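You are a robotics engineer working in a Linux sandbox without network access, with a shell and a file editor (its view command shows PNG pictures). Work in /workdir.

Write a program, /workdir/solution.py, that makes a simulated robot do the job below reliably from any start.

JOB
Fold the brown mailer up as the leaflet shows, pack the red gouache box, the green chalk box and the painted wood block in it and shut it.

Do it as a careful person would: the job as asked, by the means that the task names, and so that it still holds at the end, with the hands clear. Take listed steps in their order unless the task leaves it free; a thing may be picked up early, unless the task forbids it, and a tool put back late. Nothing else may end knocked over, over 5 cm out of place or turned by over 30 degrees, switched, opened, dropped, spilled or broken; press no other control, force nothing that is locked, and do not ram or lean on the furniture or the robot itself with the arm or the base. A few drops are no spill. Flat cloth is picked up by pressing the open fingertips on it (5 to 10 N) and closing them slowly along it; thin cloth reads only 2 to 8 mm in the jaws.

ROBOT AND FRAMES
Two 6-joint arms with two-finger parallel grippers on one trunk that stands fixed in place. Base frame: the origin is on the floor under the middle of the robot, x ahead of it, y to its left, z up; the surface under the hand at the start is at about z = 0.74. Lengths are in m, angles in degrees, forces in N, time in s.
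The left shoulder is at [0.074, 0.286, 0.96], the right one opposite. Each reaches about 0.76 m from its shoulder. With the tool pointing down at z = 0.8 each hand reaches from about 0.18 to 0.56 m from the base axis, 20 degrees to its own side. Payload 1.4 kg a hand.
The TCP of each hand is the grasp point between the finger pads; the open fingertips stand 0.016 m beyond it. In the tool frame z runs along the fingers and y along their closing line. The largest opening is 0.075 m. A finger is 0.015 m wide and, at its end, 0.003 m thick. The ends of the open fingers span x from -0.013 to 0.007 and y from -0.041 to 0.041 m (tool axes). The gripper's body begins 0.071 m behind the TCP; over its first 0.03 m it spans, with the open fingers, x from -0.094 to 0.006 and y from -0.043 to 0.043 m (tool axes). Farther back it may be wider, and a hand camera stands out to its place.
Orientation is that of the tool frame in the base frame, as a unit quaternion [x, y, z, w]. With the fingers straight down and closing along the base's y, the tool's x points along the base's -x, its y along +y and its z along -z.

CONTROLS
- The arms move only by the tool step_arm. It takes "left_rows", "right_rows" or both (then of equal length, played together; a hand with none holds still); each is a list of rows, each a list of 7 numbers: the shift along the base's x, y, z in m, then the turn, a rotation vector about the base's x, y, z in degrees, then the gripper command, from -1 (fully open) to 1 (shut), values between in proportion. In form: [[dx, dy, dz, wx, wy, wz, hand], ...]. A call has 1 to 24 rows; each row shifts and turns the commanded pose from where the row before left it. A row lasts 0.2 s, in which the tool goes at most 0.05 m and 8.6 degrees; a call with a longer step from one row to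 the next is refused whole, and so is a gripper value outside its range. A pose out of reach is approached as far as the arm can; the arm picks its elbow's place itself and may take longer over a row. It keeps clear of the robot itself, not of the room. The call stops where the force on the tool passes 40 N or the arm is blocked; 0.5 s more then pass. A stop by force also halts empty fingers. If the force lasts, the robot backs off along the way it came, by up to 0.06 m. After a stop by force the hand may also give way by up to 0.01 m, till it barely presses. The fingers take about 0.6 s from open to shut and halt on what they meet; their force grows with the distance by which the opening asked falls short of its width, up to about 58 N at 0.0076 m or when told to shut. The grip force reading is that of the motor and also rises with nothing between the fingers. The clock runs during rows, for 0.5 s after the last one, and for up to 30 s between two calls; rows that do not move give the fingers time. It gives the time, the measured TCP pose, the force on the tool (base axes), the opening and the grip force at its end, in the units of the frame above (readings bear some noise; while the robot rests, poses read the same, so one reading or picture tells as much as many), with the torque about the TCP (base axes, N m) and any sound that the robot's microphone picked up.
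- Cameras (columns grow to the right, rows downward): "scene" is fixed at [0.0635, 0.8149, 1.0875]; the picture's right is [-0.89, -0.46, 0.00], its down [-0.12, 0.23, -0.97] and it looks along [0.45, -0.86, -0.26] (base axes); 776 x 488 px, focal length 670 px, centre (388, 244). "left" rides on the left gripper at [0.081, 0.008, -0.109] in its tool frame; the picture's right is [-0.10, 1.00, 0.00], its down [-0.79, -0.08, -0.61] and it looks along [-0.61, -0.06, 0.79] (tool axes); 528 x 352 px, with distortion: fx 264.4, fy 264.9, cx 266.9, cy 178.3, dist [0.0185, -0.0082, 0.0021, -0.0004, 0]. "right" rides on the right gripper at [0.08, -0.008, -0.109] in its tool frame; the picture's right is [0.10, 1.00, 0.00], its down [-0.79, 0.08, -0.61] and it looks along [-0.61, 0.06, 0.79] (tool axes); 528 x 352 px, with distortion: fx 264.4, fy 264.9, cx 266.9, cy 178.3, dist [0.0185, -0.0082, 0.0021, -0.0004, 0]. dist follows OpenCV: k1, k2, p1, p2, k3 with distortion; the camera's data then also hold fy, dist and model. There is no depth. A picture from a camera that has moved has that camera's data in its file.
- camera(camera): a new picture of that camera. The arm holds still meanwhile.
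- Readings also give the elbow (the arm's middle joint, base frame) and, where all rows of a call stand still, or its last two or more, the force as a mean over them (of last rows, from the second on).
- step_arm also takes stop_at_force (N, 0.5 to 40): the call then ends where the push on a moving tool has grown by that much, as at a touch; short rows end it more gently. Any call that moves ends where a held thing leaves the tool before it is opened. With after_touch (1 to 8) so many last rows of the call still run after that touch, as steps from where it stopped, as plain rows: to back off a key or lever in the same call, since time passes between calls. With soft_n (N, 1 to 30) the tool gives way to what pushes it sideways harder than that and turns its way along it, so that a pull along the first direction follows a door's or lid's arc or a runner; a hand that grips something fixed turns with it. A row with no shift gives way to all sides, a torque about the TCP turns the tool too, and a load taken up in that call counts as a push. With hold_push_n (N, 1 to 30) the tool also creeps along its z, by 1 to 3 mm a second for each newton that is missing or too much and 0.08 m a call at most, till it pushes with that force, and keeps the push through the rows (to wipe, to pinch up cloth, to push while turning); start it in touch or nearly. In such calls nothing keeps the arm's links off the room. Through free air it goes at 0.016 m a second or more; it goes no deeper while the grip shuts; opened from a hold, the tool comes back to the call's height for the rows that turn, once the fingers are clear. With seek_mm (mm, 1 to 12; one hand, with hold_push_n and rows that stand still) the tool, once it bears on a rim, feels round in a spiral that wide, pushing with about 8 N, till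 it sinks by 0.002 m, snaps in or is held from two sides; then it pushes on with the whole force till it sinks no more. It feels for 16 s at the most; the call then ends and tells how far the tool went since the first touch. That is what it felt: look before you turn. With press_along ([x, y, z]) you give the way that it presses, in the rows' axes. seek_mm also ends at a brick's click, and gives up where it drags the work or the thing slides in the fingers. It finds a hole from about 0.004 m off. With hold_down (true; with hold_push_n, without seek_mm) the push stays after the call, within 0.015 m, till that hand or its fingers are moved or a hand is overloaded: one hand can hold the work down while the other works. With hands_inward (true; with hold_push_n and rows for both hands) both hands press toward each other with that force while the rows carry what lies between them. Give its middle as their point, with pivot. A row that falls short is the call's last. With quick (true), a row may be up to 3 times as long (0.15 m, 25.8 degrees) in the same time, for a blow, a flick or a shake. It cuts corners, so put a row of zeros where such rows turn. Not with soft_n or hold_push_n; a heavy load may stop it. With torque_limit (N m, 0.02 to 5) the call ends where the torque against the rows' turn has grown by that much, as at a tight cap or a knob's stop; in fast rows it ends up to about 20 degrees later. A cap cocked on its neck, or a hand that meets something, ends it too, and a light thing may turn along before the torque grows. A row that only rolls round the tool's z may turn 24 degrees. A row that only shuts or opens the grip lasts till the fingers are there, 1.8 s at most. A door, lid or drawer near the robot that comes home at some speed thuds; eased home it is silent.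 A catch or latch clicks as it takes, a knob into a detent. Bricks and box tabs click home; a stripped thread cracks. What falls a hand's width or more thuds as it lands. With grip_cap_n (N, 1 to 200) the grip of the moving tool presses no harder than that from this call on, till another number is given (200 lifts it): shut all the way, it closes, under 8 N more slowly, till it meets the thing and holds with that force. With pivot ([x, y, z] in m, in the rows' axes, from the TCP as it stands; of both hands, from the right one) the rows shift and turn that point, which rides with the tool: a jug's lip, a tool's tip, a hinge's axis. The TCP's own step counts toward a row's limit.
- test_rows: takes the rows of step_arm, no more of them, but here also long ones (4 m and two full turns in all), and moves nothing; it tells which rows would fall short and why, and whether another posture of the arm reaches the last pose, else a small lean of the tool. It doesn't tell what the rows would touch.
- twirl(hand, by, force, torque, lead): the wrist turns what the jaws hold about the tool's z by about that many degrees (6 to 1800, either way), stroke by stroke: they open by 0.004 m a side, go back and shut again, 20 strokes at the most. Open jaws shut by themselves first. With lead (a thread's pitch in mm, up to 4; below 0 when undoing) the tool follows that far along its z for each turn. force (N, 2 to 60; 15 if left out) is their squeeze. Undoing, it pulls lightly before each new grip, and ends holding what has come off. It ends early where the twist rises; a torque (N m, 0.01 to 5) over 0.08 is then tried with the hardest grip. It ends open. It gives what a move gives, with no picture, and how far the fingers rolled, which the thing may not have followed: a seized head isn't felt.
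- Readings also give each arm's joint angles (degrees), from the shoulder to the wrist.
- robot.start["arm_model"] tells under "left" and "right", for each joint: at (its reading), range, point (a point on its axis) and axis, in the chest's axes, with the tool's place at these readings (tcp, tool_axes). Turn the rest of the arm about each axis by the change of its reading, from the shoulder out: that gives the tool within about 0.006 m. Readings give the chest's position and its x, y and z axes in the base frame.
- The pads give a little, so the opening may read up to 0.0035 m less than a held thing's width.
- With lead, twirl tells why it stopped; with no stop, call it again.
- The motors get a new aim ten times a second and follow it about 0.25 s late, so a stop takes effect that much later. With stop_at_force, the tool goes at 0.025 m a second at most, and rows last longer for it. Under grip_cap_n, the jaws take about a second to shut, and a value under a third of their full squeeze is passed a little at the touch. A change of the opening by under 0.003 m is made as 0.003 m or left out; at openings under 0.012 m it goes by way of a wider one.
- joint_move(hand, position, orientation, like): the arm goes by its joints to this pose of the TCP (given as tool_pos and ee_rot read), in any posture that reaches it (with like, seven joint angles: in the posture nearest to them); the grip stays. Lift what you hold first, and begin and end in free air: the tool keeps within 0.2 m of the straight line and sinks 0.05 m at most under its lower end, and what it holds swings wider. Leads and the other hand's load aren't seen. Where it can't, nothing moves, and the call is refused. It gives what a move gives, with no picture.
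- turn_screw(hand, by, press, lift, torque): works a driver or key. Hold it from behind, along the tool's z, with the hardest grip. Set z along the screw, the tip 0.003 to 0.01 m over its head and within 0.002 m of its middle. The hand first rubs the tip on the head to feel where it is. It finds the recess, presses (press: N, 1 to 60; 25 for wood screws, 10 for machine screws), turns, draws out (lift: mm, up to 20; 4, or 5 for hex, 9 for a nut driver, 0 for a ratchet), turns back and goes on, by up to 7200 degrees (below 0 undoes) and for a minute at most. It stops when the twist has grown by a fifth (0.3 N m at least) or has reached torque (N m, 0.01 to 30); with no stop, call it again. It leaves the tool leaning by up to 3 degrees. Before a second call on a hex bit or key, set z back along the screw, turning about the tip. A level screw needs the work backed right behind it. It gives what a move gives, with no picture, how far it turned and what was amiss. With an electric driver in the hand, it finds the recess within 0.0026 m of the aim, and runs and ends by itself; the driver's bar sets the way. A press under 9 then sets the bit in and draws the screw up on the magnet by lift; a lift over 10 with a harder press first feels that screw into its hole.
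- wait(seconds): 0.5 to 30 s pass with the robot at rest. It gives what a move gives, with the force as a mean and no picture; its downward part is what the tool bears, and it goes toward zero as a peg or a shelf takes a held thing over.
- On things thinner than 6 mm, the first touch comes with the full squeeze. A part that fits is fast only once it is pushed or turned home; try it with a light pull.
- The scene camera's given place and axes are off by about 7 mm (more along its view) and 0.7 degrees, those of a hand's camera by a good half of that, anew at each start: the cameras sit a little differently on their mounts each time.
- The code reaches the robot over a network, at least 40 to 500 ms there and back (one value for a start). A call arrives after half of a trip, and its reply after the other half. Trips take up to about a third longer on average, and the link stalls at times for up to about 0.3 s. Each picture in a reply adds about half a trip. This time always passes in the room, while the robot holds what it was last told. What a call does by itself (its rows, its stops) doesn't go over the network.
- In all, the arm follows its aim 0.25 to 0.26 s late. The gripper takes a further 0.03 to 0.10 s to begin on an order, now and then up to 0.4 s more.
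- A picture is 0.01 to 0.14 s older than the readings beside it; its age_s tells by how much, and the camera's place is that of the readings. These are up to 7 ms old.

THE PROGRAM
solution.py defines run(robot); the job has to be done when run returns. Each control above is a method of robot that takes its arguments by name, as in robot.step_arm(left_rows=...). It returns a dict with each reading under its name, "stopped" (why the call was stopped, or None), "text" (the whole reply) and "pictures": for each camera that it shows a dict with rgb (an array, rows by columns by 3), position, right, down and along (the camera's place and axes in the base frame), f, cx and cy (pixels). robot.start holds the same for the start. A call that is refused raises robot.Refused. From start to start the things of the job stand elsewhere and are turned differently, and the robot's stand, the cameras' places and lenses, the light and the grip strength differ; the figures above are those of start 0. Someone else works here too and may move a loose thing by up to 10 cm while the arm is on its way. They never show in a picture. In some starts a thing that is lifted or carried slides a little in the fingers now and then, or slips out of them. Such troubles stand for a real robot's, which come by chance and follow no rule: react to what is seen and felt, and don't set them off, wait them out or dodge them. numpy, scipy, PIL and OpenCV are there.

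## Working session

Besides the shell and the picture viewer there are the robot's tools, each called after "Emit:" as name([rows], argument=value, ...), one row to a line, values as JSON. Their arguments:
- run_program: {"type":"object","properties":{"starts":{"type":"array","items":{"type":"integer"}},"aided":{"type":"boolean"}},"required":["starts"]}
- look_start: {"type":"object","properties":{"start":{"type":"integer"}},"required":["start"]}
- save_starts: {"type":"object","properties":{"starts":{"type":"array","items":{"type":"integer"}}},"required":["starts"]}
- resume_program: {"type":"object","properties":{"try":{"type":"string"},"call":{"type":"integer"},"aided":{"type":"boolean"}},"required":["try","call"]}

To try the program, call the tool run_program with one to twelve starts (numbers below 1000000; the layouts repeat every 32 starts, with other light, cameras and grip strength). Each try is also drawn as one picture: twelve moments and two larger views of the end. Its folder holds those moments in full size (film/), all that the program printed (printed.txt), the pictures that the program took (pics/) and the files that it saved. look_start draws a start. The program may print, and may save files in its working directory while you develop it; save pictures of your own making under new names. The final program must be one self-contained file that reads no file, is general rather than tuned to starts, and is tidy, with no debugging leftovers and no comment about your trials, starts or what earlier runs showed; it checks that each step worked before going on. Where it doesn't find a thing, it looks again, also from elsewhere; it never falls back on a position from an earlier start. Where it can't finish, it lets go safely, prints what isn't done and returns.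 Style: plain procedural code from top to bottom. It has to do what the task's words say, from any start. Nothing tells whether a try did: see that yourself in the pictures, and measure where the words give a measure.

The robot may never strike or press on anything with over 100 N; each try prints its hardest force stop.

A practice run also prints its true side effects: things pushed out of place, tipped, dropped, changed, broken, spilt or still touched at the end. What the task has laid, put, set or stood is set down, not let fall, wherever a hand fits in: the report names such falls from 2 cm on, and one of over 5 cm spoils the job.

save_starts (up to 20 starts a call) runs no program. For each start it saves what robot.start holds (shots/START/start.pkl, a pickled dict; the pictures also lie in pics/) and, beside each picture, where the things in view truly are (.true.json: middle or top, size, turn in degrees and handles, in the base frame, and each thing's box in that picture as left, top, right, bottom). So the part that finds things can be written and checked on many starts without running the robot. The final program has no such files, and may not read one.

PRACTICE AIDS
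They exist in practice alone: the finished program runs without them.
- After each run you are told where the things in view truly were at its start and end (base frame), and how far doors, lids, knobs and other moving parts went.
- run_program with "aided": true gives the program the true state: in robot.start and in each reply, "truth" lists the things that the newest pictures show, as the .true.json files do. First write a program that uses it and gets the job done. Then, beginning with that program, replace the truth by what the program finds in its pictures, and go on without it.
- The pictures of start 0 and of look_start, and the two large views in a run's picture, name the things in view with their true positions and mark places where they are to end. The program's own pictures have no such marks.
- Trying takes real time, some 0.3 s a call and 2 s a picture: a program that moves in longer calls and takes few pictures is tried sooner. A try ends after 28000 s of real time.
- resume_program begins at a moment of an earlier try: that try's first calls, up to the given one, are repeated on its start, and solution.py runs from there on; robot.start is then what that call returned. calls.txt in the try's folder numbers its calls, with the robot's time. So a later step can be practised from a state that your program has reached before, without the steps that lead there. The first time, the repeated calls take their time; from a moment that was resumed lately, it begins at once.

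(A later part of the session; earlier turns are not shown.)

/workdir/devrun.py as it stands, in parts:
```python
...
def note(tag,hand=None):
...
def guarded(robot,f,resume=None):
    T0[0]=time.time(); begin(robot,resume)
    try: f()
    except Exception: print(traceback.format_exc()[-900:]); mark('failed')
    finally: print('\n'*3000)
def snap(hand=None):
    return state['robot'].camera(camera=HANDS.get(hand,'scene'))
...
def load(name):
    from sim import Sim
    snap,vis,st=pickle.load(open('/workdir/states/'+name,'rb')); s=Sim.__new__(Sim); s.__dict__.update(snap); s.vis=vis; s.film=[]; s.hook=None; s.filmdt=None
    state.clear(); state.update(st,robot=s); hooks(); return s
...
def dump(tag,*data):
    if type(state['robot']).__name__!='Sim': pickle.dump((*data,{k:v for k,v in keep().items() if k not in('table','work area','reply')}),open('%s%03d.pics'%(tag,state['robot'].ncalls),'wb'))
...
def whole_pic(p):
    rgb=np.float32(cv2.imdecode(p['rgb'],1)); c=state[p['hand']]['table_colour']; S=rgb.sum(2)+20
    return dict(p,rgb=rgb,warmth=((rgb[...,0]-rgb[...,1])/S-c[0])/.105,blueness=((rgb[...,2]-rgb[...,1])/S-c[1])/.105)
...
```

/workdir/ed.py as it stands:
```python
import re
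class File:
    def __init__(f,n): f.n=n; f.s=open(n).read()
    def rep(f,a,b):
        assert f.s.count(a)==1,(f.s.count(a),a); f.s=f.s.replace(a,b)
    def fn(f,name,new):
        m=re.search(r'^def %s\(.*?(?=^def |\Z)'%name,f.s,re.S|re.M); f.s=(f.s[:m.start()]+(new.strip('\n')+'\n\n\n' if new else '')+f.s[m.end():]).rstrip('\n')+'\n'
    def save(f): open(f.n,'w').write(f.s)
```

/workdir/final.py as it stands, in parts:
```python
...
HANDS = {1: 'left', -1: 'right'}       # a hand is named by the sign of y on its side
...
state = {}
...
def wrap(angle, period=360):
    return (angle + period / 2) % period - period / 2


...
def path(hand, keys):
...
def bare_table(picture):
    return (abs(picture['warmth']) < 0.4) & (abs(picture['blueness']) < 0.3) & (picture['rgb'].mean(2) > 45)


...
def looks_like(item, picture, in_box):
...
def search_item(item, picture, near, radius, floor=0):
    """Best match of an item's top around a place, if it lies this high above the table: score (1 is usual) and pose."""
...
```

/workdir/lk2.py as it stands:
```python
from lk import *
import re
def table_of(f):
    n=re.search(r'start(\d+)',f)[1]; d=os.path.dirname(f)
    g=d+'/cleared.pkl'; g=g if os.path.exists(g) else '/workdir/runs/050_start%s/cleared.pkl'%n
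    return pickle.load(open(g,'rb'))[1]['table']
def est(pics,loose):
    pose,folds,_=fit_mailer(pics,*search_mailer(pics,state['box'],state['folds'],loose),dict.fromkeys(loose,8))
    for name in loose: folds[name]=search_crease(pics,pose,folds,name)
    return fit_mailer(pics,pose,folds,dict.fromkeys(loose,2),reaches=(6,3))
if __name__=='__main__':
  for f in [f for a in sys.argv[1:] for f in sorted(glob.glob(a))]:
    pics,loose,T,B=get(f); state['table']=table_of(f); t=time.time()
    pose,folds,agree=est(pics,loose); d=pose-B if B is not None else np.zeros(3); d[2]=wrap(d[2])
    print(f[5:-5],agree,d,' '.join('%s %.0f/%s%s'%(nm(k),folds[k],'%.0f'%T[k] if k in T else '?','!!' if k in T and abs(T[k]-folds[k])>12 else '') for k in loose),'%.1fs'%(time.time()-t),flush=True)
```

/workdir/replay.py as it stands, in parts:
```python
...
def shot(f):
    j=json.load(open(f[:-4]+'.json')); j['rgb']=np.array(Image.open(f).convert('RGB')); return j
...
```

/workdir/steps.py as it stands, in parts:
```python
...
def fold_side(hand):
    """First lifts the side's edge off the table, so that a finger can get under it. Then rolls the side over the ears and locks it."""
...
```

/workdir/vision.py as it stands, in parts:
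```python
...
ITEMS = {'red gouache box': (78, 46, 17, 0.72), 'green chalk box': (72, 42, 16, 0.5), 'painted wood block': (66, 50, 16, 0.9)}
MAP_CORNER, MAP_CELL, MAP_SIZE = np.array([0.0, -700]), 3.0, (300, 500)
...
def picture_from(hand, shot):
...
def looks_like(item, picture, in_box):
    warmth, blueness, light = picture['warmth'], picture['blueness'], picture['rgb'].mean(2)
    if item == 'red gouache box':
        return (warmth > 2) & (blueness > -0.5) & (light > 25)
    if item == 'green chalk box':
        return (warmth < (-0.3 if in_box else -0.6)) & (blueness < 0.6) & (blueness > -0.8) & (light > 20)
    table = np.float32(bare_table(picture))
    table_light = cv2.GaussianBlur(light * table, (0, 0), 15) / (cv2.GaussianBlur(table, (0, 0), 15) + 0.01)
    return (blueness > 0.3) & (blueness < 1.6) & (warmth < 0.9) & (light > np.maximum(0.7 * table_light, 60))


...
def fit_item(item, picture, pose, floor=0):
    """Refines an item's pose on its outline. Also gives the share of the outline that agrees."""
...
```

```bash
cd /workdir && sed -n 1,75p vision.py; ls runs/078_start34/*.pics | head -5; ls runs/078_start34/pics | head -60 | tr '\n' ' '
```

```text
import cv2
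from scipy.ndimage import map_coordinates
from scipy.optimize import least_squares
from motion import *

CARD = 3.0
BACKLASH = np.array([0.15, 0.07, 0, 0.1, 0.1, 0.15])
FINGER = np.array([(6.5, 6.5, -9), (6.5, 3.0, 16), (6.5, 0.5, 16), (-5, 0.5, 16), (-19, 1.1, 4)])
# length, width, height, and the share of the top that shows the item's main colour
ITEMS = {'red gouache box': (78, 46, 17, 0.72), 'green chalk box': (72, 42, 16, 0.5), 'painted wood block': (66, 50, 16, 0.9)}
MAP_CORNER, MAP_CELL, MAP_SIZE = np.array([0.0, -700]), 3.0, (300, 500)


def mirrored(half):
    return half + [(-u, v) for u, v in half[::-1]]


def mailer_panels():
    """name: parent, a point of the crease, its axis, outline. In the flat blank u runs along the front wall and v towards the lid."""
    panels = {'base': (None, (0, 0), (1, 0), mirrored([(90.7, -56.5), (90.7, 56.5)])),
              'front': ('base', (0, -56.5), (-1, 0), mirrored([(88.5, -125.2), (88.5, -56.5)])),
              'back': ('base', (0, 56.5), (1, 0), mirrored([(88.5, 56.5), (88.5, 125.7)])),
              'lid': ('back', (0, 125.7), (1, 0), mirrored([(81, 125.7), (81, 235.3)])),
              'tuck': ('lid', (0, 235.3), (1, 0), mirrored([(77, 235.3), (77, 277), (74.5, 288), (66, 296), (55, 299)]))}
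    ear = [(87.4, 60), (141, 61), (141, 107), (118, 121), (87.4, 123)]
    for side in (1, -1):
        for name, parent, crease, outline in [
                ('front ear', 'front', 87.4, [(u, -v) for u, v in ear]), ('back ear', 'back', 87.4, ear),
                ('outer', 'base', 90.7, [(90.7, -57.7), (159.8, -57.7), (159.8, 57.7), (90.7, 57.7)]),
                ('top', ('outer', side), 159.8, [(159.8, -57.7), (166.7, -53.5), (166.7, 53.5), (159.8, 57.7)]),
                ('inner', ('top', side), 166.7, [(166.7, -53.5), (235, -50.6), (235, -40), (237.5, -38), (237.5, -20), (235, -18),
                                                 (235, 18), (237.5, 20), (237.5, 38), (235, 40), (235, 50.6), (166.7, 53.5)]),
                ('wing', 'lid', 79.7, [(79.7, 128), (99.5, 132.7), (109, 138.3), (118.3, 146.2), (130.4, 159.3), (142, 175.5), (142, 208), (79.7, 230)])]:
            panels[name, side] = (parent, (side * crease, 0), (0, -side), [(side * u, v) for u, v in outline])
    return panels


def along_edges(corners, spacing, shortest=0):
    points, directions = [], []
    for a, b in zip(corners, corners[1:]):
        length = np.linalg.norm(b - a)
        if length > shortest:
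            count = max(1, int(length / spacing))
            points += [a + (b - a) * (i + 0.5) / count for i in range(count)]
            directions += [(b - a) / length] * count
    return np.array(points), np.array(directions)


def panel_edges():
    """For points along all panel edges: the panel's number, the point, the edge's direction and the way out of the panel."""
    parts = []
    for i, corners in enumerate(CORNERS):
        points, directions = along_edges(np.vstack([corners, corners[:1]]), 5, shortest=10)
        outward = np.cross(directions, [0, 0, 1])
        outward *= np.sign(((points - corners.mean(0)) * outward).sum())
        parts.append((np.full(len(points), i), points, directions, outward))
    return [np.concatenate(part) for part in zip(*parts)]


PANELS = mailer_panels()
CORNERS = [np.c_[outline, np.zeros(len(outline))] for *_, outline in PANELS.values()]
EDGES = panel_edges()


def panel_frames(pose, folds):
    """Rotations and shifts that take each panel from the flat blank to its place in the room."""
    frames = {None: (rot_z(pose[2]), np.array([pose[0], pose[1], TABLE + CARD / 2]))}
    for name, (parent, point, axis, _) in PANELS.items():
        rot, shift = frames[parent]
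        folded = rot @ turn_matrix(np.multiply([*axis, 0], folds[name])) if folds.get(name) else rot
        frames[name] = folded, shift + (rot - folded) @ [*point, 0]
    return [np.array(part[1:]) for part in zip(*frames.values())]


def placed(frames, panel, points):
runs/078_start34/in844.pics
runs/078_start34/in863.pics
runs/078_start34/in874.pics
runs/078_start34/in893.pics
runs/078_start34/item406.pics
000_left.json 000_left.png 000_right.json 000_right.png 000_scene.json 000_scene.png 002_left.json 002_left.png 003_right.json 003_right.png 006_left.json 006_left.png 007_right.json 007_right.png 009_left.json 009_left.png 010_right.json 010_right.png 013_left.json 013_left.png 014_right.json 014_right.png 017_left.json 017_left.png 018_right.json 018_right.png 020_left.json 020_left.png 021_right.json 021_right.png 024_left.json 024_left.png 025_right.json 025_right.png 027_left.json 027_left.png 028_right.json 028_right.png 031_left.json 031_left.png 032_right.json 032_right.png 034_left.json 034_left.png 035_right.json 035_right.png 037_left.json 037_left.png 038_right.json 038_right.png 041_left.json 041_left.png 042_right.json 042_right.png 045_left.json 045_left.png 046_right.json 046_right.png 048_left.json 048_left.png 
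```

```bash
cd /workdir && cat > t32.py <<'EOF'
from devrun import *
import sys
rows=[]
for f in sys.argv[1:]:
    pic,item,t,st=pickle.load(open(f,'rb')); state.update(st); p=whole_pic(pic)
    m=looks_like(item,p,False); b=bare_table(p)
    print(f,item,state[p['hand']]['table_colour'],search_item(item,p,st['items'][item],130)[0])
    rows.append(np.hstack([p['rgb'],np.dstack([m*255,b*160,b*0]),np.dstack([np.clip(p['warmth']*60+60,0,255),np.clip(p['blueness']*100+128,0,255),p['warmth']*0])]))
cv2.imwrite('v/hov.png',np.uint8(np.vstack(rows))[...,::-1])
EOF
python3 t32.py runs/078_start34/item*.pics 2>&1 | tail
```

```text
runs/078_start34/item406.pics red gouache box (np.float32(-0.05775879), np.float32(-0.05926945)) 0.5373511910438538
runs/078_start34/item415.pics green chalk box (np.float32(-0.05775879), np.float32(-0.05926945)) 0.6309670209884644
runs/078_start34/item832.pics red gouache box (np.float32(-0.05775879), np.float32(-0.05926945)) 0.4908078908920288
runs/078_start34/item851.pics green chalk box (np.float32(-0.05775879), np.float32(-0.05926945)) 0.5202479958534241
runs/078_start34/item881.pics painted wood block (np.float32(-0.06328472), np.float32(-0.046918273)) 0.792396605014801
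```

View /workdir/v/hov.png

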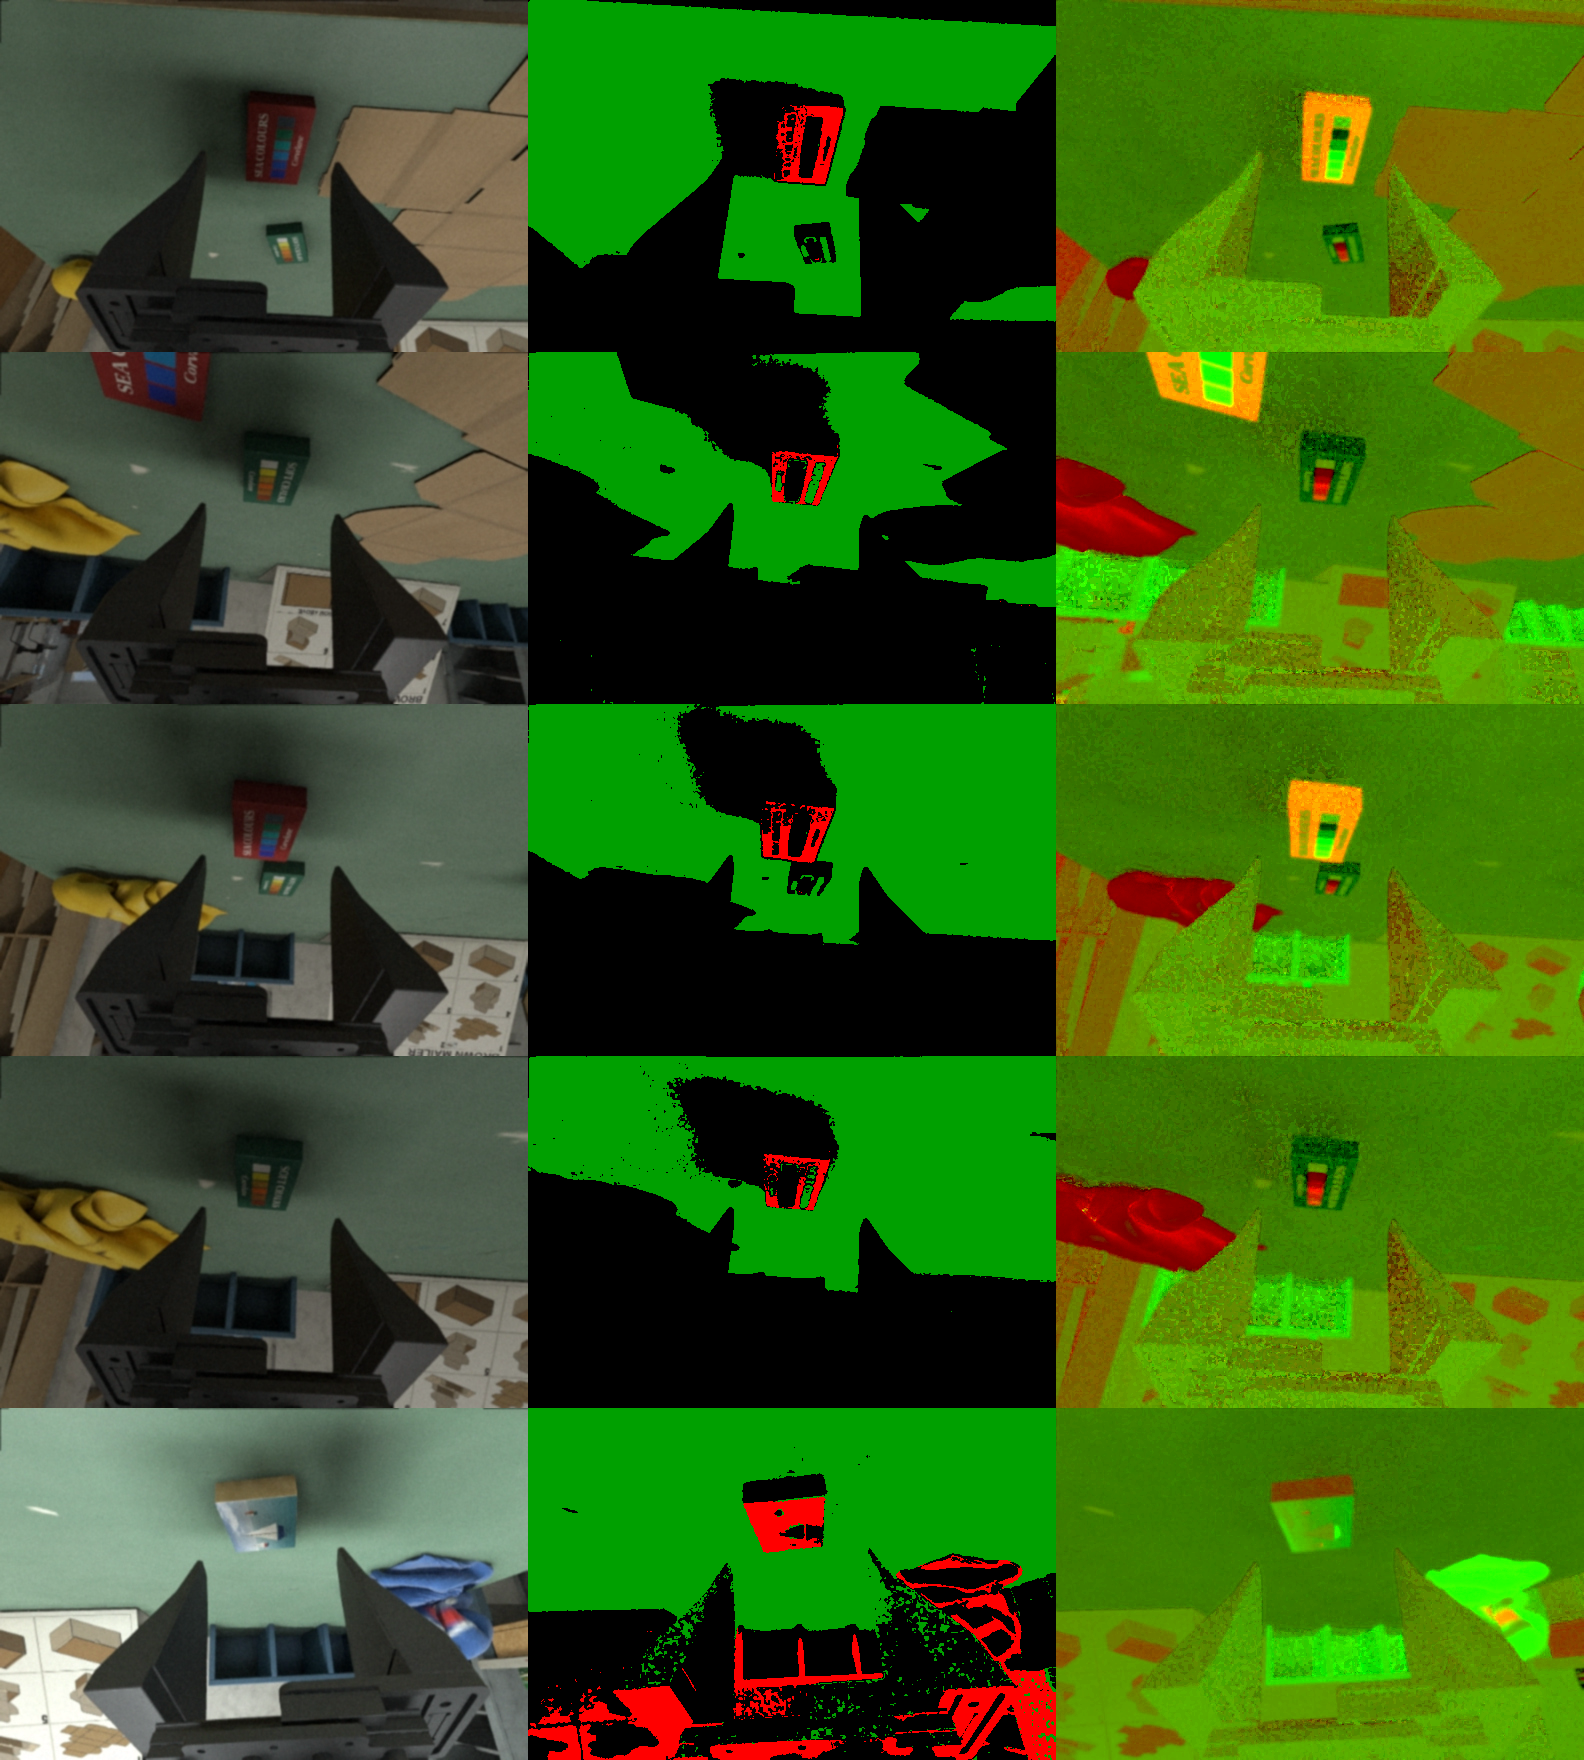

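```bash
cd /workdir && grep -n "def bare_table" -A12 vision.py; grep -n "def take_picture" -B22 -A16 vision.py; grep -n "def card_coloured" -A8 vision.py
```

```text
286:def bare_table(picture):
287-    return (abs(picture['warmth']) < 0.4) & (abs(picture['blueness']) < 0.3) & (picture['rgb'].mean(2) > 45)
288-
289-
290-def before_table(picture):
291-    """Pixels that have the table behind them. Elsewhere the floor and the furniture may look like card."""
292-    mask = np.zeros(picture['warmth'].shape, np.uint8)
293-    pos, axes, _ = camera = camera_of(picture)
294-    points = map_points()[state['table']]
295-    points = points[(points - pos) @ axes[:, 2] > 60]
296-    columns, rows = np.int32(project(camera, points).round()).T
297-    inside = (columns >= 0) & (columns < mask.shape[1]) & (rows >= 0) & (rows < mask.shape[0])
298-    mask[rows[inside], columns[inside]] = 1
86-    mount = rot.T @ (eye - pos), rot.T @ axes
87-    state[hand] = dict(offsets=np.zeros(6), shift=np.zeros(3), mount=mount, given_mount=mount)
88-    start_from_readings(hand)
89-
90-
91-def picture_from(hand, shot):
92-    arm = state[hand]
93-    eye, axes = given_camera(shot)
94-    rot = axes @ arm['given_mount'][1].T
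95-    joints = inverse(hand, eye - rot @ arm['given_mount'][0], rot)[0] - BACKLASH * arm['heading']
96-    rgb = cv2.GaussianBlur(shot['rgb'].astype(np.float32), (0, 0), 0.7)
97-    warmth = (rgb[..., 0] - rgb[..., 1]) / (rgb.sum(2) + 20)
98-    blueness = (rgb[..., 2] - rgb[..., 1]) / (rgb.sum(2) + 20)
99-    if 'table_colour' not in arm:
100-        lit = rgb.mean(2) > 70
101-        green = lit & (warmth + blueness < np.percentile((warmth + blueness)[lit], 8) + 0.04)
102-        arm['table_colour'] = np.median(warmth[green]), np.median(blueness[green])
103-    return dict(hand=hand, joints=joints, gap=read_gap(hand), rgb=rgb,
104-                warmth=(warmth - arm['table_colour'][0]) / 0.105, blueness=(blueness - arm['table_colour'][1]) / 0.105,
105-                lens=(shot['f'], shot.get('fy', shot['f']), shot['cx'], shot['cy'], *shot.get('dist', [0] * 5)))
106-
107-
108:def take_picture(hand):
109-    return picture_from(hand, state['robot'].camera(camera=HANDS[hand])['pictures'][HANDS[hand]])
110-
111-
112-def mounted(mount, change):
113-    return mount[0] + change[3:6], turn_matrix(change[:3]) @ mount[1]
114-
115-
116-def camera_of(picture, arm=None):
117-    arm = arm or state[picture['hand']]
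118-    pos, rot = forward(picture['hand'], picture['joints'] + arm['offsets'])
119-    return pos + arm['shift'] + rot @ arm['mount'][0], rot @ arm['mount'][1], picture['lens']
120-
121-
122-def project(camera, points):
123-    pos, axes, (fx, fy, cx, cy, k1, k2, p1, p2, _) = camera
124-    local = (points - pos) @ axes
282:def card_coloured(picture):
283-    return (abs(picture['warmth'] - 1.15) < 0.55) & (picture['blueness'] < -0.08) & (picture['rgb'].mean(2) > 30)
284-
285-
286-def bare_table(picture):
287-    return (abs(picture['warmth']) < 0.4) & (abs(picture['blueness']) < 0.3) & (picture['rgb'].mean(2) > 45)
288-
289-
290-def before_table(picture):
```

```bash
cd /workdir && ls runs/*/item*.pics | wc -l; ls runs/*/in*.pics | wc -l; ls runs/*/look*.pics | wc -l; nproc; cat > t33.py <<'EOF'
from devrun import *
import glob
from multiprocessing import Pool
def one(f):
    try: pic,item,t,st=pickle.load(open(f,'rb')); state.update(st); p=whole_pic(pic)
    except Exception as e: return None
    b=(abs(p['warmth'])<.4)&(abs(p['blueness'])<.3); L=p['rgb'].mean(2)
    return f,item[:3],p['hand'],np.percentile(L[b],[5,50,90]),search_item(item,p,st['items'][item],130)[0]
if __name__=='__main__':
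    R=[r for r in Pool(2).map(one,sorted(glob.glob('runs/0[67]*/item*.pics'))) if r]
    pickle.dump(R,open('/tmp/hov.pkl','wb'))
    print(len(R),np.percentile([r[3][1] for r in R],[0,5,25,50,75,95,100]))
    for r in sorted(R,key=lambda r:r[4])[:22]: print(r[0][5:],r[1:4],'%.2f'%r[4])
    print()
    for r in sorted(R,key=lambda r:r[3][1])[:16]: print(r[0][5:],r[1:4],'%.2f'%r[4])
EOF
time python3 t33.py; cat c4.py | head -40
```

```text
318
189
1577
2
298 [ 70.3 112.9 127.1 136.  146.9 165.7 191.7]
078_start34/item832.pics ('red', -1, array([34.3, 82. , 93.3])) 0.49
078_start34/item851.pics ('gre', -1, array([31.7, 70.3, 83. ])) 0.52
078_start34/item406.pics ('red', -1, array([35. , 78.7, 98. ])) 0.54
073_start118/item046.pics ('red', -1, array([ 32.3, 122.7, 138. ])) 0.61
066_start87/item493.pics ('pai', 1, array([ 54. , 133.7, 154.7])) 0.61
066_start87/item154.pics ('red', -1, array([ 30. , 118.7, 137. ])) 0.62
078_start34/item415.pics ('gre', -1, array([26.3, 73. , 90. ])) 0.63
062_start23/item048.pics ('red', -1, array([ 31.3, 122. , 146.7])) 0.65
062_start17/item294.pics ('red', -1, array([ 60.7, 141.7, 166.7])) 0.67
073_start118/item424.pics ('pai', 1, array([ 45. , 139.7, 152.7])) 0.68
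066_start84/item353.pics ('pai', 1, array([ 49.7, 125. , 135.3])) 0.68
066_start89/item359.pics ('pai', 1, array([ 39. , 142.7, 157.7])) 0.68
078_start26/item351.pics ('pai', 1, array([ 49.7, 144.3, 155. ])) 0.68
066_start80/item360.pics ('pai', 1, array([ 63.3, 148.3, 167.7])) 0.69
078_start55/item376.pics ('pai', 1, array([ 38.7, 117.3, 135.7])) 0.70
066_start89/item041.pics ('red', -1, array([ 29.5, 144.7, 154. ])) 0.71
065_start57/item041.pics ('red', -1, array([ 57. , 141.7, 151.7])) 0.72
066_start80/item348.pics ('pai', 1, array([ 52. , 143.3, 163.3])) 0.72
063_start63/item340.pics ('pai', 1, array([ 40.7, 142.7, 159.3])) 0.73
066_start86/item434.pics ('pai', 1, array([ 40. , 135.7, 143.7])) 0.73
062_start17/item297.pics ('red', -1, array([ 51.3, 137.7, 157.7])) 0.73
077_start119/item294.pics ('red', -1, array([ 33.3, 109.7, 133.7])) 0.73

078_start34/item851.pics ('gre', -1, array([31.7, 70.3, 83. ])) 0.52
078_start34/item415.pics ('gre', -1, array([26.3, 73. , 90. ])) 0.63
078_start34/item406.pics ('red', -1, array([35. , 78.7, 98. ])) 0.54
078_start34/item832.pics ('red', -1, array([34.3, 82. , 93.3])) 0.49
065_start75/item373.pics ('red', -1, array([ 44.7,  96.7, 125.7])) 0.87
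063_start61/item039.pics ('pai', 1, array([ 44.7, 102.3, 127.7])) 0.83
063_start68/item318.pics ('gre', -1, array([ 54.7, 104.7, 120. ])) 1.09
073_start118/item404.pics ('gre', -1, array([ 47.7, 108. , 130. ])) 0.95
063_start61/item338.pics ('pai', 1, array([ 46.3, 109.3, 128. ])) 0.78
077_start119/item294.pics ('red', -1, array([ 33.3, 109.7, 133.7])) 0.73
078_start31/item040.pics ('red', -1, array([ 56. , 110. , 126.3])) 0.91
065_start72/item344.pics ('red', -1, array([ 44. , 110.7, 135.7])) 0.80
063_start63/item042.pics ('red', -1, array([ 53.7, 111. , 132.3])) 0.94
065_start73/item327.pics ('gre', -1, array([ 46.7, 111.7, 123.7])) 1.10
063_start68/item321.pics ('gre', -1, array([ 52. , 112.7, 132.3])) 0.97
066_start80/item329.pics ('gre', -1, array([ 49.3, 113. , 136.7])) 1.20
from lk2 import *
import vision
from multiprocessing import Pool
LIMS=[float(a) for a in sys.argv[2:]]
def one(f):
    out={}
    for lim in LIMS:
        vision.card_coloured=lambda p:(abs(p['warmth']-1.15)<.55)&(p['blueness']<lim)&(p['rgb'].mean(2)>30)
        pics,loose,T,B=get(f); state['table']=table_of(f)
        try: out[lim]=est(pics,loose)
        except Exception as e: out[lim]=None
    return f,loose,T,B,len(pics),out
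fs=[f for r in('066','065','063') for f in sorted(glob.glob('runs/%s_start*/look*.pics'%r))]
R=[]
with Pool(2) as p:
    for i,r in enumerate(p.imap(one,fs)):
        R.append(r)
        if i%20==0 or i==len(fs)-1: pickle.dump(R,open(sys.argv[1],'wb'))
real	0m6.015s
user	0m11.069s
sys	0m0.515s
```

```bash
cd /workdir && cat > t34.py <<'EOF'
import glob,cv2,numpy as np
np.set_printoptions(precision=0,suppress=True,linewidth=200)
R=[]
for d in sorted(glob.glob('runs/07[0138]_start*')+glob.glob('runs/06[356]_start*')):
    for h in('left','right'):
        fs=sorted(glob.glob(d+'/pics/*_%s.png'%h))
        if len(fs)<20: continue
        M=[];T=[]
        for f in fs[::3]:
            a=np.float32(cv2.imread(f)[::3,::3,::-1]); S=a.sum(2)+20; w=(a[...,0]+a[...,2]-2*a[...,1])/S; L=a.mean(2); lit=L>40
            g=lit&(w<np.percentile(w[lit],8)+.04); M.append(L.mean()); T.append(np.median(L[g]))
        R.append((d[5:],h,T[0],np.percentile(T,[5,50,95]),M[0],np.percentile(M,[5,50,95])))
R.sort(key=lambda r:r[3][1])
print(len(R))
for r in R[:10]+R[len(R)//2-2:len(R)//2+2]+R[-6:]: print(r[0],r[1],'table first %.0f'%r[2],r[3],'mean first %.0f'%r[4],r[5])
EOF
python3 t34.py; grep -n "rgb" vision.py
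```

```text
146
078_start34 right table first 77 [67. 75. 82.] mean first 63 [53. 64. 72.]
063_start61 left table first 113 [100. 112. 120.] mean first 99 [ 75.  92. 102.]
078_start31 left table first 115 [106. 118. 125.] mean first 98 [ 72.  97. 108.]
065_start75 right table first 110 [110. 121. 131.] mean first 98 [ 85. 100. 114.]
066_start85 left table first 120 [116. 123. 134.] mean first 105 [ 88. 105. 114.]
070_start100 right table first 109 [109. 123. 131.] mean first 95 [ 76.  95. 101.]
065_start72 right table first 120 [110. 124. 133.] mean first 100 [ 78. 101. 112.]
066_start87 right table first 129 [114. 126. 140.] mean first 109 [ 83. 101. 113.]
071_start118 right table first 120 [118. 127. 138.] mean first 108 [ 77. 103. 118.]
078_start30 left table first 119 [118. 128. 137.] mean first 106 [ 83. 109. 120.]
071_start119 right table first 130 [126. 142. 154.] mean first 116 [110. 127. 137.]
071_start114 right table first 143 [126. 143. 149.] mean first 122 [ 94. 117. 128.]
071_start119 left table first 141 [136. 143. 150.] mean first 119 [119. 127. 138.]
063_start63 right table first 143 [136. 143. 154.] mean first 120 [ 93. 119. 136.]
063_start64 left table first 154 [156. 173. 183.] mean first 130 [103. 136. 150.]
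070_start108 right table first 176 [148. 173. 185.] mean first 136 [ 98. 130. 139.]
073_start108 right table first 176 [148. 173. 185.] mean first 136 [105. 128. 139.]
063_start65 left table first 183 [161. 182. 190.] mean first 157 [116. 149. 169.]
070_start101 right table first 169 [180. 190. 209.] mean first 145 [121. 155. 167.]
073_start101 right table first 169 [175. 195. 206.] mean first 145 [120. 151. 167.]
96:    rgb = cv2.GaussianBlur(shot['rgb'].astype(np.float32), (0, 0), 0.7)
97:    warmth = (rgb[..., 0] - rgb[..., 1]) / (rgb.sum(2) + 20)
98:    blueness = (rgb[..., 2] - rgb[..., 1]) / (rgb.sum(2) + 20)
100:        lit = rgb.mean(2) > 70
103:    return dict(hand=hand, joints=joints, gap=read_gap(hand), rgb=rgb,
169:    values = profiles(picture['rgb'].mean(2), pixels, normals, reach)
219:    warmth, light = sample(picture['warmth'], pixels), sample(picture['rgb'].mean(2), pixels)
283:    return (abs(picture['warmth'] - 1.15) < 0.55) & (picture['blueness'] < -0.08) & (picture['rgb'].mean(2) > 30)
287:    return (abs(picture['warmth']) < 0.4) & (abs(picture['blueness']) < 0.3) & (picture['rgb'].mean(2) > 45)
342:        card, seen, light = card_coloured(picture)[::2, ::2], card_or_table(picture)[::2, ::2], np.log(picture['rgb'].mean(2)[::2, ::2] + 10)
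360:    warmth, blueness, light = picture['warmth'], picture['blueness'], picture['rgb'].mean(2)
395:    camera, colour = camera_of(picture), np.log(picture['rgb'] + 30)
```

```bash
cd /workdir && cp vision.py vision_078.py && cp steps.py steps_078.py && cat > p.py <<'EOF'
from ed import File
f=File('vision.py')
f.rep('''    rgb = cv2.GaussianBlur(shot['rgb'].astype(np.float32), (0, 0), 0.7)
''','''    rgb = cv2.GaussianBlur(shot['rgb'].astype(np.float32), (0, 0), 0.7) * arm.setdefault('gain', USUAL_LIGHT / float(shot['rgb'].mean()))
''')
f.rep('''def picture_from(hand, shot):
''','''def picture_from(hand, shot):
    """A camera's first picture sets its brightness, and the table's colour, from which all other colours are reckoned."""
''')
f.rep('''MAP_CORNER, MAP_CELL''','''USUAL_LIGHT = 120
MAP_CORNER, MAP_CELL''')
f.rep("(blueness > -0.5) & (light > 25)","(blueness > -0.5) & (light > 15)")
f.rep("(blueness > -0.8) & (light > 20)","(blueness > -0.8) & (light > 14)")
f.save()
EOF
python3 p.py; cat lk2.py; cat replay.py; ls runs/063_start57/pics | head -8; sed -n 160,235p vision.py
```

```text
from lk import *
import re
def table_of(f):
    n=re.search(r'start(\d+)',f)[1]; d=os.path.dirname(f)
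    g=d+'/cleared.pkl'; g=g if os.path.exists(g) else '/workdir/runs/050_start%s/cleared.pkl'%n
    return pickle.load(open(g,'rb'))[1]['table']
def est(pics,loose):
    pose,folds,_=fit_mailer(pics,*search_mailer(pics,state['box'],state['folds'],loose),dict.fromkeys(loose,8))
    for name in loose: folds[name]=search_crease(pics,pose,folds,name)
    return fit_mailer(pics,pose,folds,dict.fromkeys(loose,2),reaches=(6,3))
if __name__=='__main__':
  for f in [f for a in sys.argv[1:] for f in sorted(glob.glob(a))]:
    pics,loose,T,B=get(f); state['table']=table_of(f); t=time.time()
    pose,folds,agree=est(pics,loose); d=pose-B if B is not None else np.zeros(3); d[2]=wrap(d[2])
    print(f[5:-5],agree,d,' '.join('%s %.0f/%s%s'%(nm(k),folds[k],'%.0f'%T[k] if k in T else '?','!!' if k in T and abs(T[k]-folds[k])>12 else '') for k in loose),'%.1fs'%(time.time()-t),flush=True)
"""replays the pictures of an unaided run through the vision code: python3 replay.py RUN START"""
import sys,glob,json,pickle
from devrun import *
import vision
from PIL import Image
def shot(f):
    j=json.load(open(f[:-4]+'.json')); j['rgb']=np.array(Image.open(f).convert('RGB')); return j
def pic(f,gap=0):
    h=1 if 'left' in f else -1; state['reply'][HANDS[h]+'_finger_gap']=gap/1000; return picture_from(h,shot(f))
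def calibrated(run,start):
    S=pickle.load(open('shots/%s/start.pkl'%start,'rb')); state.clear(); hooks(); state.update(reply=S)
    for h in HANDS: start_arm(h)
    fs=[f for f in sorted(glob.glob('runs/%s_start%s/pics/*.png'%(run,start))) if '/000_' not in f]; it=iter(fs)
    steps.look_with_both=lambda x,y,out,up,lean,pitch,spin,gap=OPEN:[pic(next(it),gap) for h in HANDS]
    steps.note=lambda *a:print(a[0])
    survey(); find_items(ITEMS,2); return fs
if __name__=='__main__':
    fs=calibrated('071','119'); state['surveyed']=lambda:0; mark_work_area(); pickle.dump(keep(),open('st119.pkl','wb')); print(state['box'],state['lid_hand'])
000_left.json
000_left.png
000_right.json
000_right.png
000_scene.json
000_scene.png
002_left.json
002_left.png
def misses(camera, points, pixels, normals):
    return ((project(camera, points) - pixels) * normals).sum(1)


def find_finger_edges(picture, mount, reach):
    parts = []
    for side in (1, -1):
        points, directions = along_edges((FINGER + [0, picture['gap'] / 2, 0]) * [1, side, 1], 2.5)
        parts.append((points, directions, (points - [0, side * (picture['gap'] / 2 + 3), -15]) / 20))
    points, directions, outward = [np.vstack(part) for part in zip(*parts)]
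    pixels, normals = across((*mount, picture['lens']), points, directions, outward)
    values = profiles(picture['rgb'].mean(2), pixels, normals, reach)
    shift, height = steepest(values, (values[:, :-12] < 85) & (values[:, 12:] > 1.6 * values[:, :-12]), reach)
    return points[height > 15], (pixels + shift[:, None] * normals)[height > 15], normals[height > 15]


def silhouette(camera, frames, shape):
    mask = np.zeros(shape, np.uint8)
    for corners, rot, shift in zip(CORNERS, *frames):
        slab = np.vstack([corners + [0, 0, CARD / 2], corners - [0, 0, CARD / 2]]) @ rot.T + shift
        cv2.fillConvexPoly(mask, cv2.convexHull(np.int32(8 * project(camera, slab).clip(-3000, 3000))), 1, shift=3)
    return mask


def find_outline(picture, camera, frames, reach):
    """Where the mailer's outline really stands out against the table: panel, point on it, pixel, normal."""
    panel, points, directions, outward = EDGES
    turned = (frames[0], 0 * frames[1])
    directions, outward = placed(turned, panel, directions), placed(turned, panel, outward)
    middle = placed(frames, panel, points)
    pixels, normals = across(camera, middle, directions, outward)
    face = np.sign(((project(camera, middle + frames[0][panel, :, 2]) - pixels) * normals).sum(1))
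    points = points + np.outer(face, [0, 0, CARD / 2])
    pixels = project(camera, placed(frames, panel, points))
    covered = silhouette(camera, frames, picture['warmth'].shape).astype(np.float32)
    clear = sample(covered, pixels + 2.5 * normals) + sample(covered, pixels + 5 * normals) < 0.1
    values = -profiles(picture['warmth'], pixels[clear], normals[clear], reach)
    shift, height = steepest(values, (values[:, :-12] < -0.65) & (values[:, 12:] > -0.35), reach)
    found = np.flatnonzero(clear)[height > 0.3]
    return panel[found], points[found], pixels[found] + shift[height > 0.3, None] * normals[found], normals[found]


def map_points(up=0):
    cells = np.moveaxis(np.indices(MAP_SIZE), 0, -1) * MAP_CELL + MAP_CORNER
    return np.dstack([cells, np.full(MAP_SIZE, TABLE + up)])


def map_mask(polygons):
    mask = np.zeros(MAP_SIZE, np.uint8)
    for corners in polygons:
        cv2.fillPoly(mask, [np.int32(8 * (corners[:, :2] - MAP_CORNER)[:, ::-1] / MAP_CELL)], 1, shift=3)
    return mask


def footprint(pose, folds={}):
    return map_mask([corners @ rot.T + shift for corners, rot, shift in zip(CORNERS, *panel_frames(pose, folds))])


def search_blank(picture):
    """Best match of the flat blank in one picture: score (1 is perfect) and pose."""
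    pixels = project(camera_of(picture), map_points())
    warmth, light = sample(picture['warmth'], pixels), sample(picture['rgb'].mean(2), pixels)
    seen = np.float32(1.0 * ((abs(warmth - 1) < 0.45) & (light > 55)) - ((warmth < 0.3) & (light > 55)))
    half, middle, best = 110, np.array(MAP_SIZE) // 2, (-1, None)
    seen = np.pad(seen, half)
    for yaw in range(-180, 180, 4):
        inside = footprint([*(MAP_CORNER + middle * MAP_CELL), yaw])[middle[0] - half:middle[0] + half + 1, middle[1] - half:middle[1] + half + 1]
        inner, rim = inside - cv2.erode(inside, np.ones((17, 17))), cv2.dilate(inside, np.ones((17, 17))) - inside
        template = np.float32(inner / inner.sum() + inside / inside.sum() - 2.0 * rim / rim.sum()) / 4
        _, score, _, (j, i) = cv2.minMaxLoc(cv2.matchTemplate(seen, template, cv2.TM_CCORR))
        if score > best[0]:
            best = score, np.array([*(MAP_CORNER + MAP_CELL * np.array([i, j])), yaw])
    return best


def calibrate(views, pose):
```

```bash
cd /workdir && cat lk.py | head -20; cat > t35.py <<'EOF'
import glob,cv2,numpy as np
M=[]
for d in sorted(glob.glob('runs/07[018]_start*')+glob.glob('runs/06[356]_start*')):
    for h in('left','right'):
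        fs=sorted(glob.glob(d+'/pics/*_%s.png'%h))
        a=np.float32(cv2.imread(fs[1])[...,::-1]); S=a.sum(2)+20; w=(a[...,0]+a[...,2]-2*a[...,1])/S; L=a.mean(2); lit=L>40
        g=lit&(w<np.percentile(w[lit],8)+.04); M.append((a.mean(),np.median(L[g]),np.median(L[g])/a.mean(),np.percentile(a.max(2),95)))
np.set_printoptions(precision=2,suppress=True)
print(np.percentile(M,[0,5,50,95,100],axis=0))
EOF
python3 t35.py
```

```text
"""offline work on saved looks"""
from devrun import *
import glob,sys
def get(f):
    pics,loose,T,B,st=pickle.load(open(f,'rb')); state.clear(); state.update(st); return [whole_pic(p) for p in pics],loose,T,B
def draw(p,pose,folds,col=(255,0,0),im=None):
    im=np.uint8(p['rgb'].clip(0,255)).copy() if im is None else im; cam=camera_of(p)
    for c,r,s in zip(CORNERS,*panel_frames(pose,folds)): cv2.polylines(im,[np.int32(project(cam,c@r.T+s).clip(-3000,3000))],True,col,1)
    return im
if __name__=='__main__':
    rows=[]
    for f in sys.argv[1:]:
        pics,loose,T,B=get(f); F=dict(state['folds']); F.update({k:v for k,v in T.items()}); print(f,loose,state['box'],B,{nm(k):round(v) for k,v in state['folds'].items()},{nm(k):round(v) for k,v in T.items() if abs(v)>3})
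        rows+=[draw(p,B if B is not None else state['box'],F) for p in pics]
    cv2.imwrite('v/s.png',np.vstack([np.hstack(rows[i:i+2]) for i in range(0,len(rows),2)])[...,::-1])
[[ 62.57  80.33   1.14 115.  ]
 [ 97.22 124.93   1.17 177.95]
 [119.96 149.     1.25 213.5 ]
 [136.76 172.73   1.33 242.  ]
 [160.15 192.     1.4  255.  ]]
```

```bash
cd /workdir && cat > t36.py <<'EOF'
from lk2 import *
import vision,vision_078,functools,json
from PIL import Image
from multiprocessing import Pool
@functools.lru_cache(None)
def first(d,h):
    f=sorted(glob.glob(d+'/pics/*_%s.png'%HANDS[h]))[1]; raw=np.array(Image.open(f).convert('RGB')); g=120/raw.mean()
    rgb=cv2.GaussianBlur(raw.astype('f4'),(0,0),.7)*g; S=rgb.sum(2)+20; w=(rgb[...,0]-rgb[...,1])/S; b=(rgb[...,2]-rgb[...,1])/S
    lit=rgb.mean(2)>70; gr=lit&(w+b<np.percentile((w+b)[lit],8)+.04); return g,(np.median(w[gr]),np.median(b[gr]))
def new(f,p):
    g,c=first(os.path.dirname(f),p['hand']); rgb=np.float32(p['rgb']*g); S=rgb.sum(2)+20
    return dict(p,rgb=rgb,warmth=((rgb[...,0]-rgb[...,1])/S-c[0])/.105,blueness=((rgb[...,2]-rgb[...,1])/S-c[1])/.105)
FL=dict(zip(ITEMS,(3,20,36)))
def one(f):
    pic,item,t,st=pickle.load(open(f,'rb')); state.update(st); p=whole_pic(pic); o=[]
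    for m,q in ((vision_078,p),(vision,new(f,p))):
        if '/item' in f: s,pose=m.search_item(item,q,st['items'][item],130); pose=m.fit_item(item,q,pose)[0]
        else: s,pose=m.search_item(item,q,st['box'],55,FL[item])
        o+=[s,pose]
    d=o[3]-o[1]; d[2]=wrap(d[2],180)
    return f[5:-5],item[:3],o[0],o[2],d
if __name__=='__main__':
  for kind in('item','in'):
    fs=[f for f in sorted(glob.glob('runs/0[67]*/%s[0-9]*.pics'%kind)) if f[5:8] in('063','065','066','073','078')]
    R=Pool(2).map(one,fs); print(kind,len(R))
    for it in('red','gre','pai'): print(it,*['%s'%np.round(np.percentile([r[k] for r in R if r[1]==it],[0,2,10,50]),2).tolist() for k in(2,3)])
    for r in sorted(R,key=lambda r:r[3])[:6]+sorted(R,key=lambda r:-abs(r[4]).max())[:5]+[r for r in R if '078_start34' in r[0]]: print('  ',r[0],r[1],'%.2f -> %.2f'%r[2:4],r[4])
EOF
time python3 t36.py
```

```text
item 259
red [0.49, 0.61, 0.8, 0.89] [0.75, 0.79, 0.83, 0.88]
gre [0.52, 0.71, 0.87, 1.04] [0.77, 0.78, 0.88, 1.04]
pai [0.61, 0.68, 0.73, 0.85] [0.61, 0.67, 0.74, 0.87]
   066_start87/item493 pai 0.61 -> 0.61 [ 0. -0. -0.]
   078_start26/item351 pai 0.68 -> 0.65 [-0.   0.   0.1]
   066_start80/item360 pai 0.69 -> 0.68 [ 0.1 -0.   0. ]
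   066_start89/item359 pai 0.68 -> 0.69 [ 0.2 -0.   0.1]
   078_start55/item376 pai 0.70 -> 0.69 [ 0.  0. -0.]
   066_start80/item348 pai 0.72 -> 0.71 [ 0.1 -0.   0.1]
   066_start89/item319 red 0.87 -> 0.85 [-5.7 -0.2  0.2]
   063_start67/item046 gre 1.20 -> 1.20 [-0.7  0.1  3.9]
   066_start89/item041 red 0.71 -> 0.86 [-2.   0.4  3.9]
   065_start57/item041 red 0.72 -> 0.83 [-1.5 -0.2  2.8]
   078_start34/item415 gre 0.63 -> 0.82 [-2.8 -0.8  0.1]
   078_start34/item406 red 0.54 -> 0.98 [0.3 0.1 0. ]
   078_start34/item415 gre 0.63 -> 0.82 [-2.8 -0.8  0.1]
   078_start34/item832 red 0.49 -> 0.85 [-0.4 -0.  -0.4]
   078_start34/item851 gre 0.52 -> 0.83 [-1.7 -0.1  0. ]
   078_start34/item881 pai 0.79 -> 0.79 [-0.  0. -0.]
in 168
red [0.0, 0.0, 0.95, 0.99] [0.0, 0.0, 0.94, 0.98]
gre [1.0, 1.0, 1.05, 1.15] [1.0, 1.0, 1.06, 1.14]
pai [0.01, 0.02, 0.5, 1.05] [0.01, 0.02, 0.5, 1.05]
   073_start101/in313 red 0.00 -> 0.00 [0. 0. 0.]
   073_start101/in316 red 0.00 -> 0.00 [0. 0. 0.]
   073_start101/in379 red 0.00 -> 0.00 [0. 0. 0.]
   073_start101/in382 red 0.00 -> 0.00 [0. 0. 0.]
   065_start73/in384 pai 0.01 -> 0.01 [0. 0. 0.]
   065_start73/in360 pai 0.02 -> 0.02 [0. 0. 0.]
   065_start73/in387 pai 0.02 -> 0.02 [-12.  51. -36.]
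   066_start80/in321 red 1.01 -> 1.00 [  0.   3. -12.]
   066_start87/in440 red 1.00 -> 0.98 [  0.   3. -12.]
   078_start55/in349 red 0.96 -> 0.95 [  3.   3. -12.]
   063_start58/in305 red 0.99 -> 0.98 [0. 0. 6.]
   078_start34/in844 red 0.95 -> 0.94 [0. 0. 0.]
   078_start34/in863 gre 1.03 -> 1.05 [0. 0. 0.]
   078_start34/in874 gre 1.15 -> 1.15 [0. 0. 0.]
   078_start34/in893 pai 1.04 -> 1.04 [0. 0. 0.]
real	0m22.269s
user	0m41.427s
sys	0m1.965s
```

```bash
cd /workdir && cat > t37.py <<'EOF'
from t36 import *
def two(f):
    o=[]
    for k in(0,1):
        pics,loose,T,B=get(f); state['table']=table_of(f)
        o.append(est([new(f,p) for p in pics] if k else pics,loose))
    return f,loose,T,B,o
if __name__=='__main__':
    ds=[d for d in sorted(glob.glob('runs/06[356]_start*')+glob.glob('runs/078_start*')) if max(abs(np.log(first(d,h)[0])) for h in HANDS)>.2 and os.path.exists(d+'/cleared.pkl')]
    print([(d[5:],[round(first(d,h)[0],2) for h in HANDS]) for d in ds],flush=True)
    R=Pool(2).map(two,[f for d in ds for f in sorted(glob.glob(d+'/look*.pics'))],4); pickle.dump(R,open('/tmp/t37.pkl','wb')); print(len(R))
    for k in(0,1):
        E=[abs(o[k][1][n]-T[n]) for f,loose,T,B,o in R for n in loose if n in T]; print('angle err',np.percentile(E,[50,90,97]),sum(e>15 for e in E),len(E),'agree',np.percentile([o[k][2] for *_,o in R],[0,5,50]))
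    for f,loose,T,B,o in R:
        d=o[1][0]-o[0][0]
        if abs(d).max()>2 or any(abs(o[0][1][n]-o[1][1][n])>8 for n in loose): print(f[5:-5],d,' '.join('%s %.0f>%.0f/%s'%(nm(n),o[0][1][n],o[1][1][n],round(T[n]) if n in T else '?') for n in loose))
EOF
time python3 t37.py
```

```text
[('063_start61', [np.float64(1.37), np.float64(1.16)]), ('063_start65', [np.float64(0.75), np.float64(1.05)]), ('063_start68', [np.float64(0.95), np.float64(1.24)]), ('066_start88', [np.float64(1.28), np.float64(0.98)]), ('078_start27', [np.float64(1.23), np.float64(1.14)]), ('078_start28', [np.float64(1.0), np.float64(0.82)]), ('078_start31', [np.float64(1.3), np.float64(0.97)]), ('078_start32', [np.float64(1.31), np.float64(1.07)]), ('078_start34', [np.float64(1.02), np.float64(1.92)])]
236
angle err [ 3.  13.3 25.6] 15 251 agree [202.  305.8 788. ]
angle err [ 3.  13.1 21. ] 13 251 agree [199.  306.8 788. ]
066_start88/look407 [-0. -0. -0.] wing-1 96>107/98
078_start34/look586 [-0.   0.1 -0. ] front 75>75/? back 80>80/? front ear+1 114>90/96 back ear+1 90>78/86
078_start34/look679 [0.1 0.  0. ] outer+1 92>92/90 inner+1 66>78/96
078_start34/look947 [ 0.1 -0.   0. ] wing+1 72>84/98
real	4m35.777s
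user	8m50.802s
sys	0m7.916s
```

```bash
cd /workdir && sed -n '/== side-1/,/== red/p' runs/078_start35/printed.txt | cut -c1-150 | head -24; grep -n "out of reach" runs/078_start35/calls.txt | cut -c1-400 | head; sed -n '292,295p' runs/078_start35/calls.txt | cut -c1-300
```

```text
== side-1
292 661 look  
         agree 778/1 front 90/? back 89/? err[ 0.9 -0.1  0.2] 
293 668 STOP out of reach lI=93 lt=87 F=90 B=88
Trying again: a move was cut short: out of reach
294 669 STOP out of reach lI=91 lt=89 tilt2
a move was cut short: out of reach
300 680 regain l e(-8,8,-9) w4 F(0,1,-1) g67 box(-24,14,3)
301 681 regain r e(-2,1,-6) w1 F(0,0,-1) g75
307 687 look   box(-2,0,0)
         agree 736/1 front 93/? back 91/? err[ 1.5  0.2 -0.1] 
309 696 front  l e(-1,3,-5) w1 F(-1,2,5) g3 box(0,0,0)
311 703 centred l e(-1,2,-2) w0 F(0,-1,-2) g0 box(-4,-2,-1)
317 708 look   box(-2,0,-1)
         agree 787/1 front 90/? back 91/? err[2.1 0.2 0.6] 
318 715 hold   l e(-12,5,-4) w3 F(2,0,25) g50
319 720 press  r e(-6,12,-5) w4 F(-2,14,13) g61
321 728 top    r e(3,0,-1) w1 F(0,5,2) g60 rI=59 rt=14 box(1,3,1)
329 740 look   rI=27 box(-1,-1,0)
         agree 813/1 outer+1 -0/? inner+1 30/27 err[1.1 0.5 0.2] 
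330 747 hold   l e(-8,1,-1) w2 F(0,-1,23) g50 rt=0
332 756 in     r e(-4,-1,0) w1 F(-2,1,2) g58 rt=8 rI=47 rO=89 rfe=89 rbe=89
333 758 level  r e(0,-6,7) w2 F(0,0,-1) g61 rt=13 rI=60 rO=90 box(1,-1,1)
334 760 rolled r e(1,-6,3) w2 F(-2,1,3) g48 rI=117 rO=85 box(3,1,2)
292 661.3 s camera
293 667.7 s step_arm
294 669.4 s step_arm
295 672.0 s step_arm
```

```bash
cd /workdir; cat > solution.py <<'EOF'
import sys; sys.path.insert(0,'/workdir')
from devrun import *
def go():
    r=state['robot']; real=r.step_arm
    for h in HANDS: state[h]['gain']=1.0
    def spy(**k):
        o=real(**k)
        if o['stopped'] or 'reach' in o['text']: print('ROWS',{n:len(v) for n,v in k.items() if 'rows' in n},np.round(np.array(k.get('left_rows',[[0]]))[:, :3]*1000).tolist()); print(o['text'])
        return o
    r.step_arm=spy
    state['attempt']=0; note('start',2)
    try: fold_side(-1)
    except Trouble as t: print(t); note('after',2); snap()
def run(robot): guarded(robot,go,('078_start35','side+1'))
EOF
```

```text
(no output)
```

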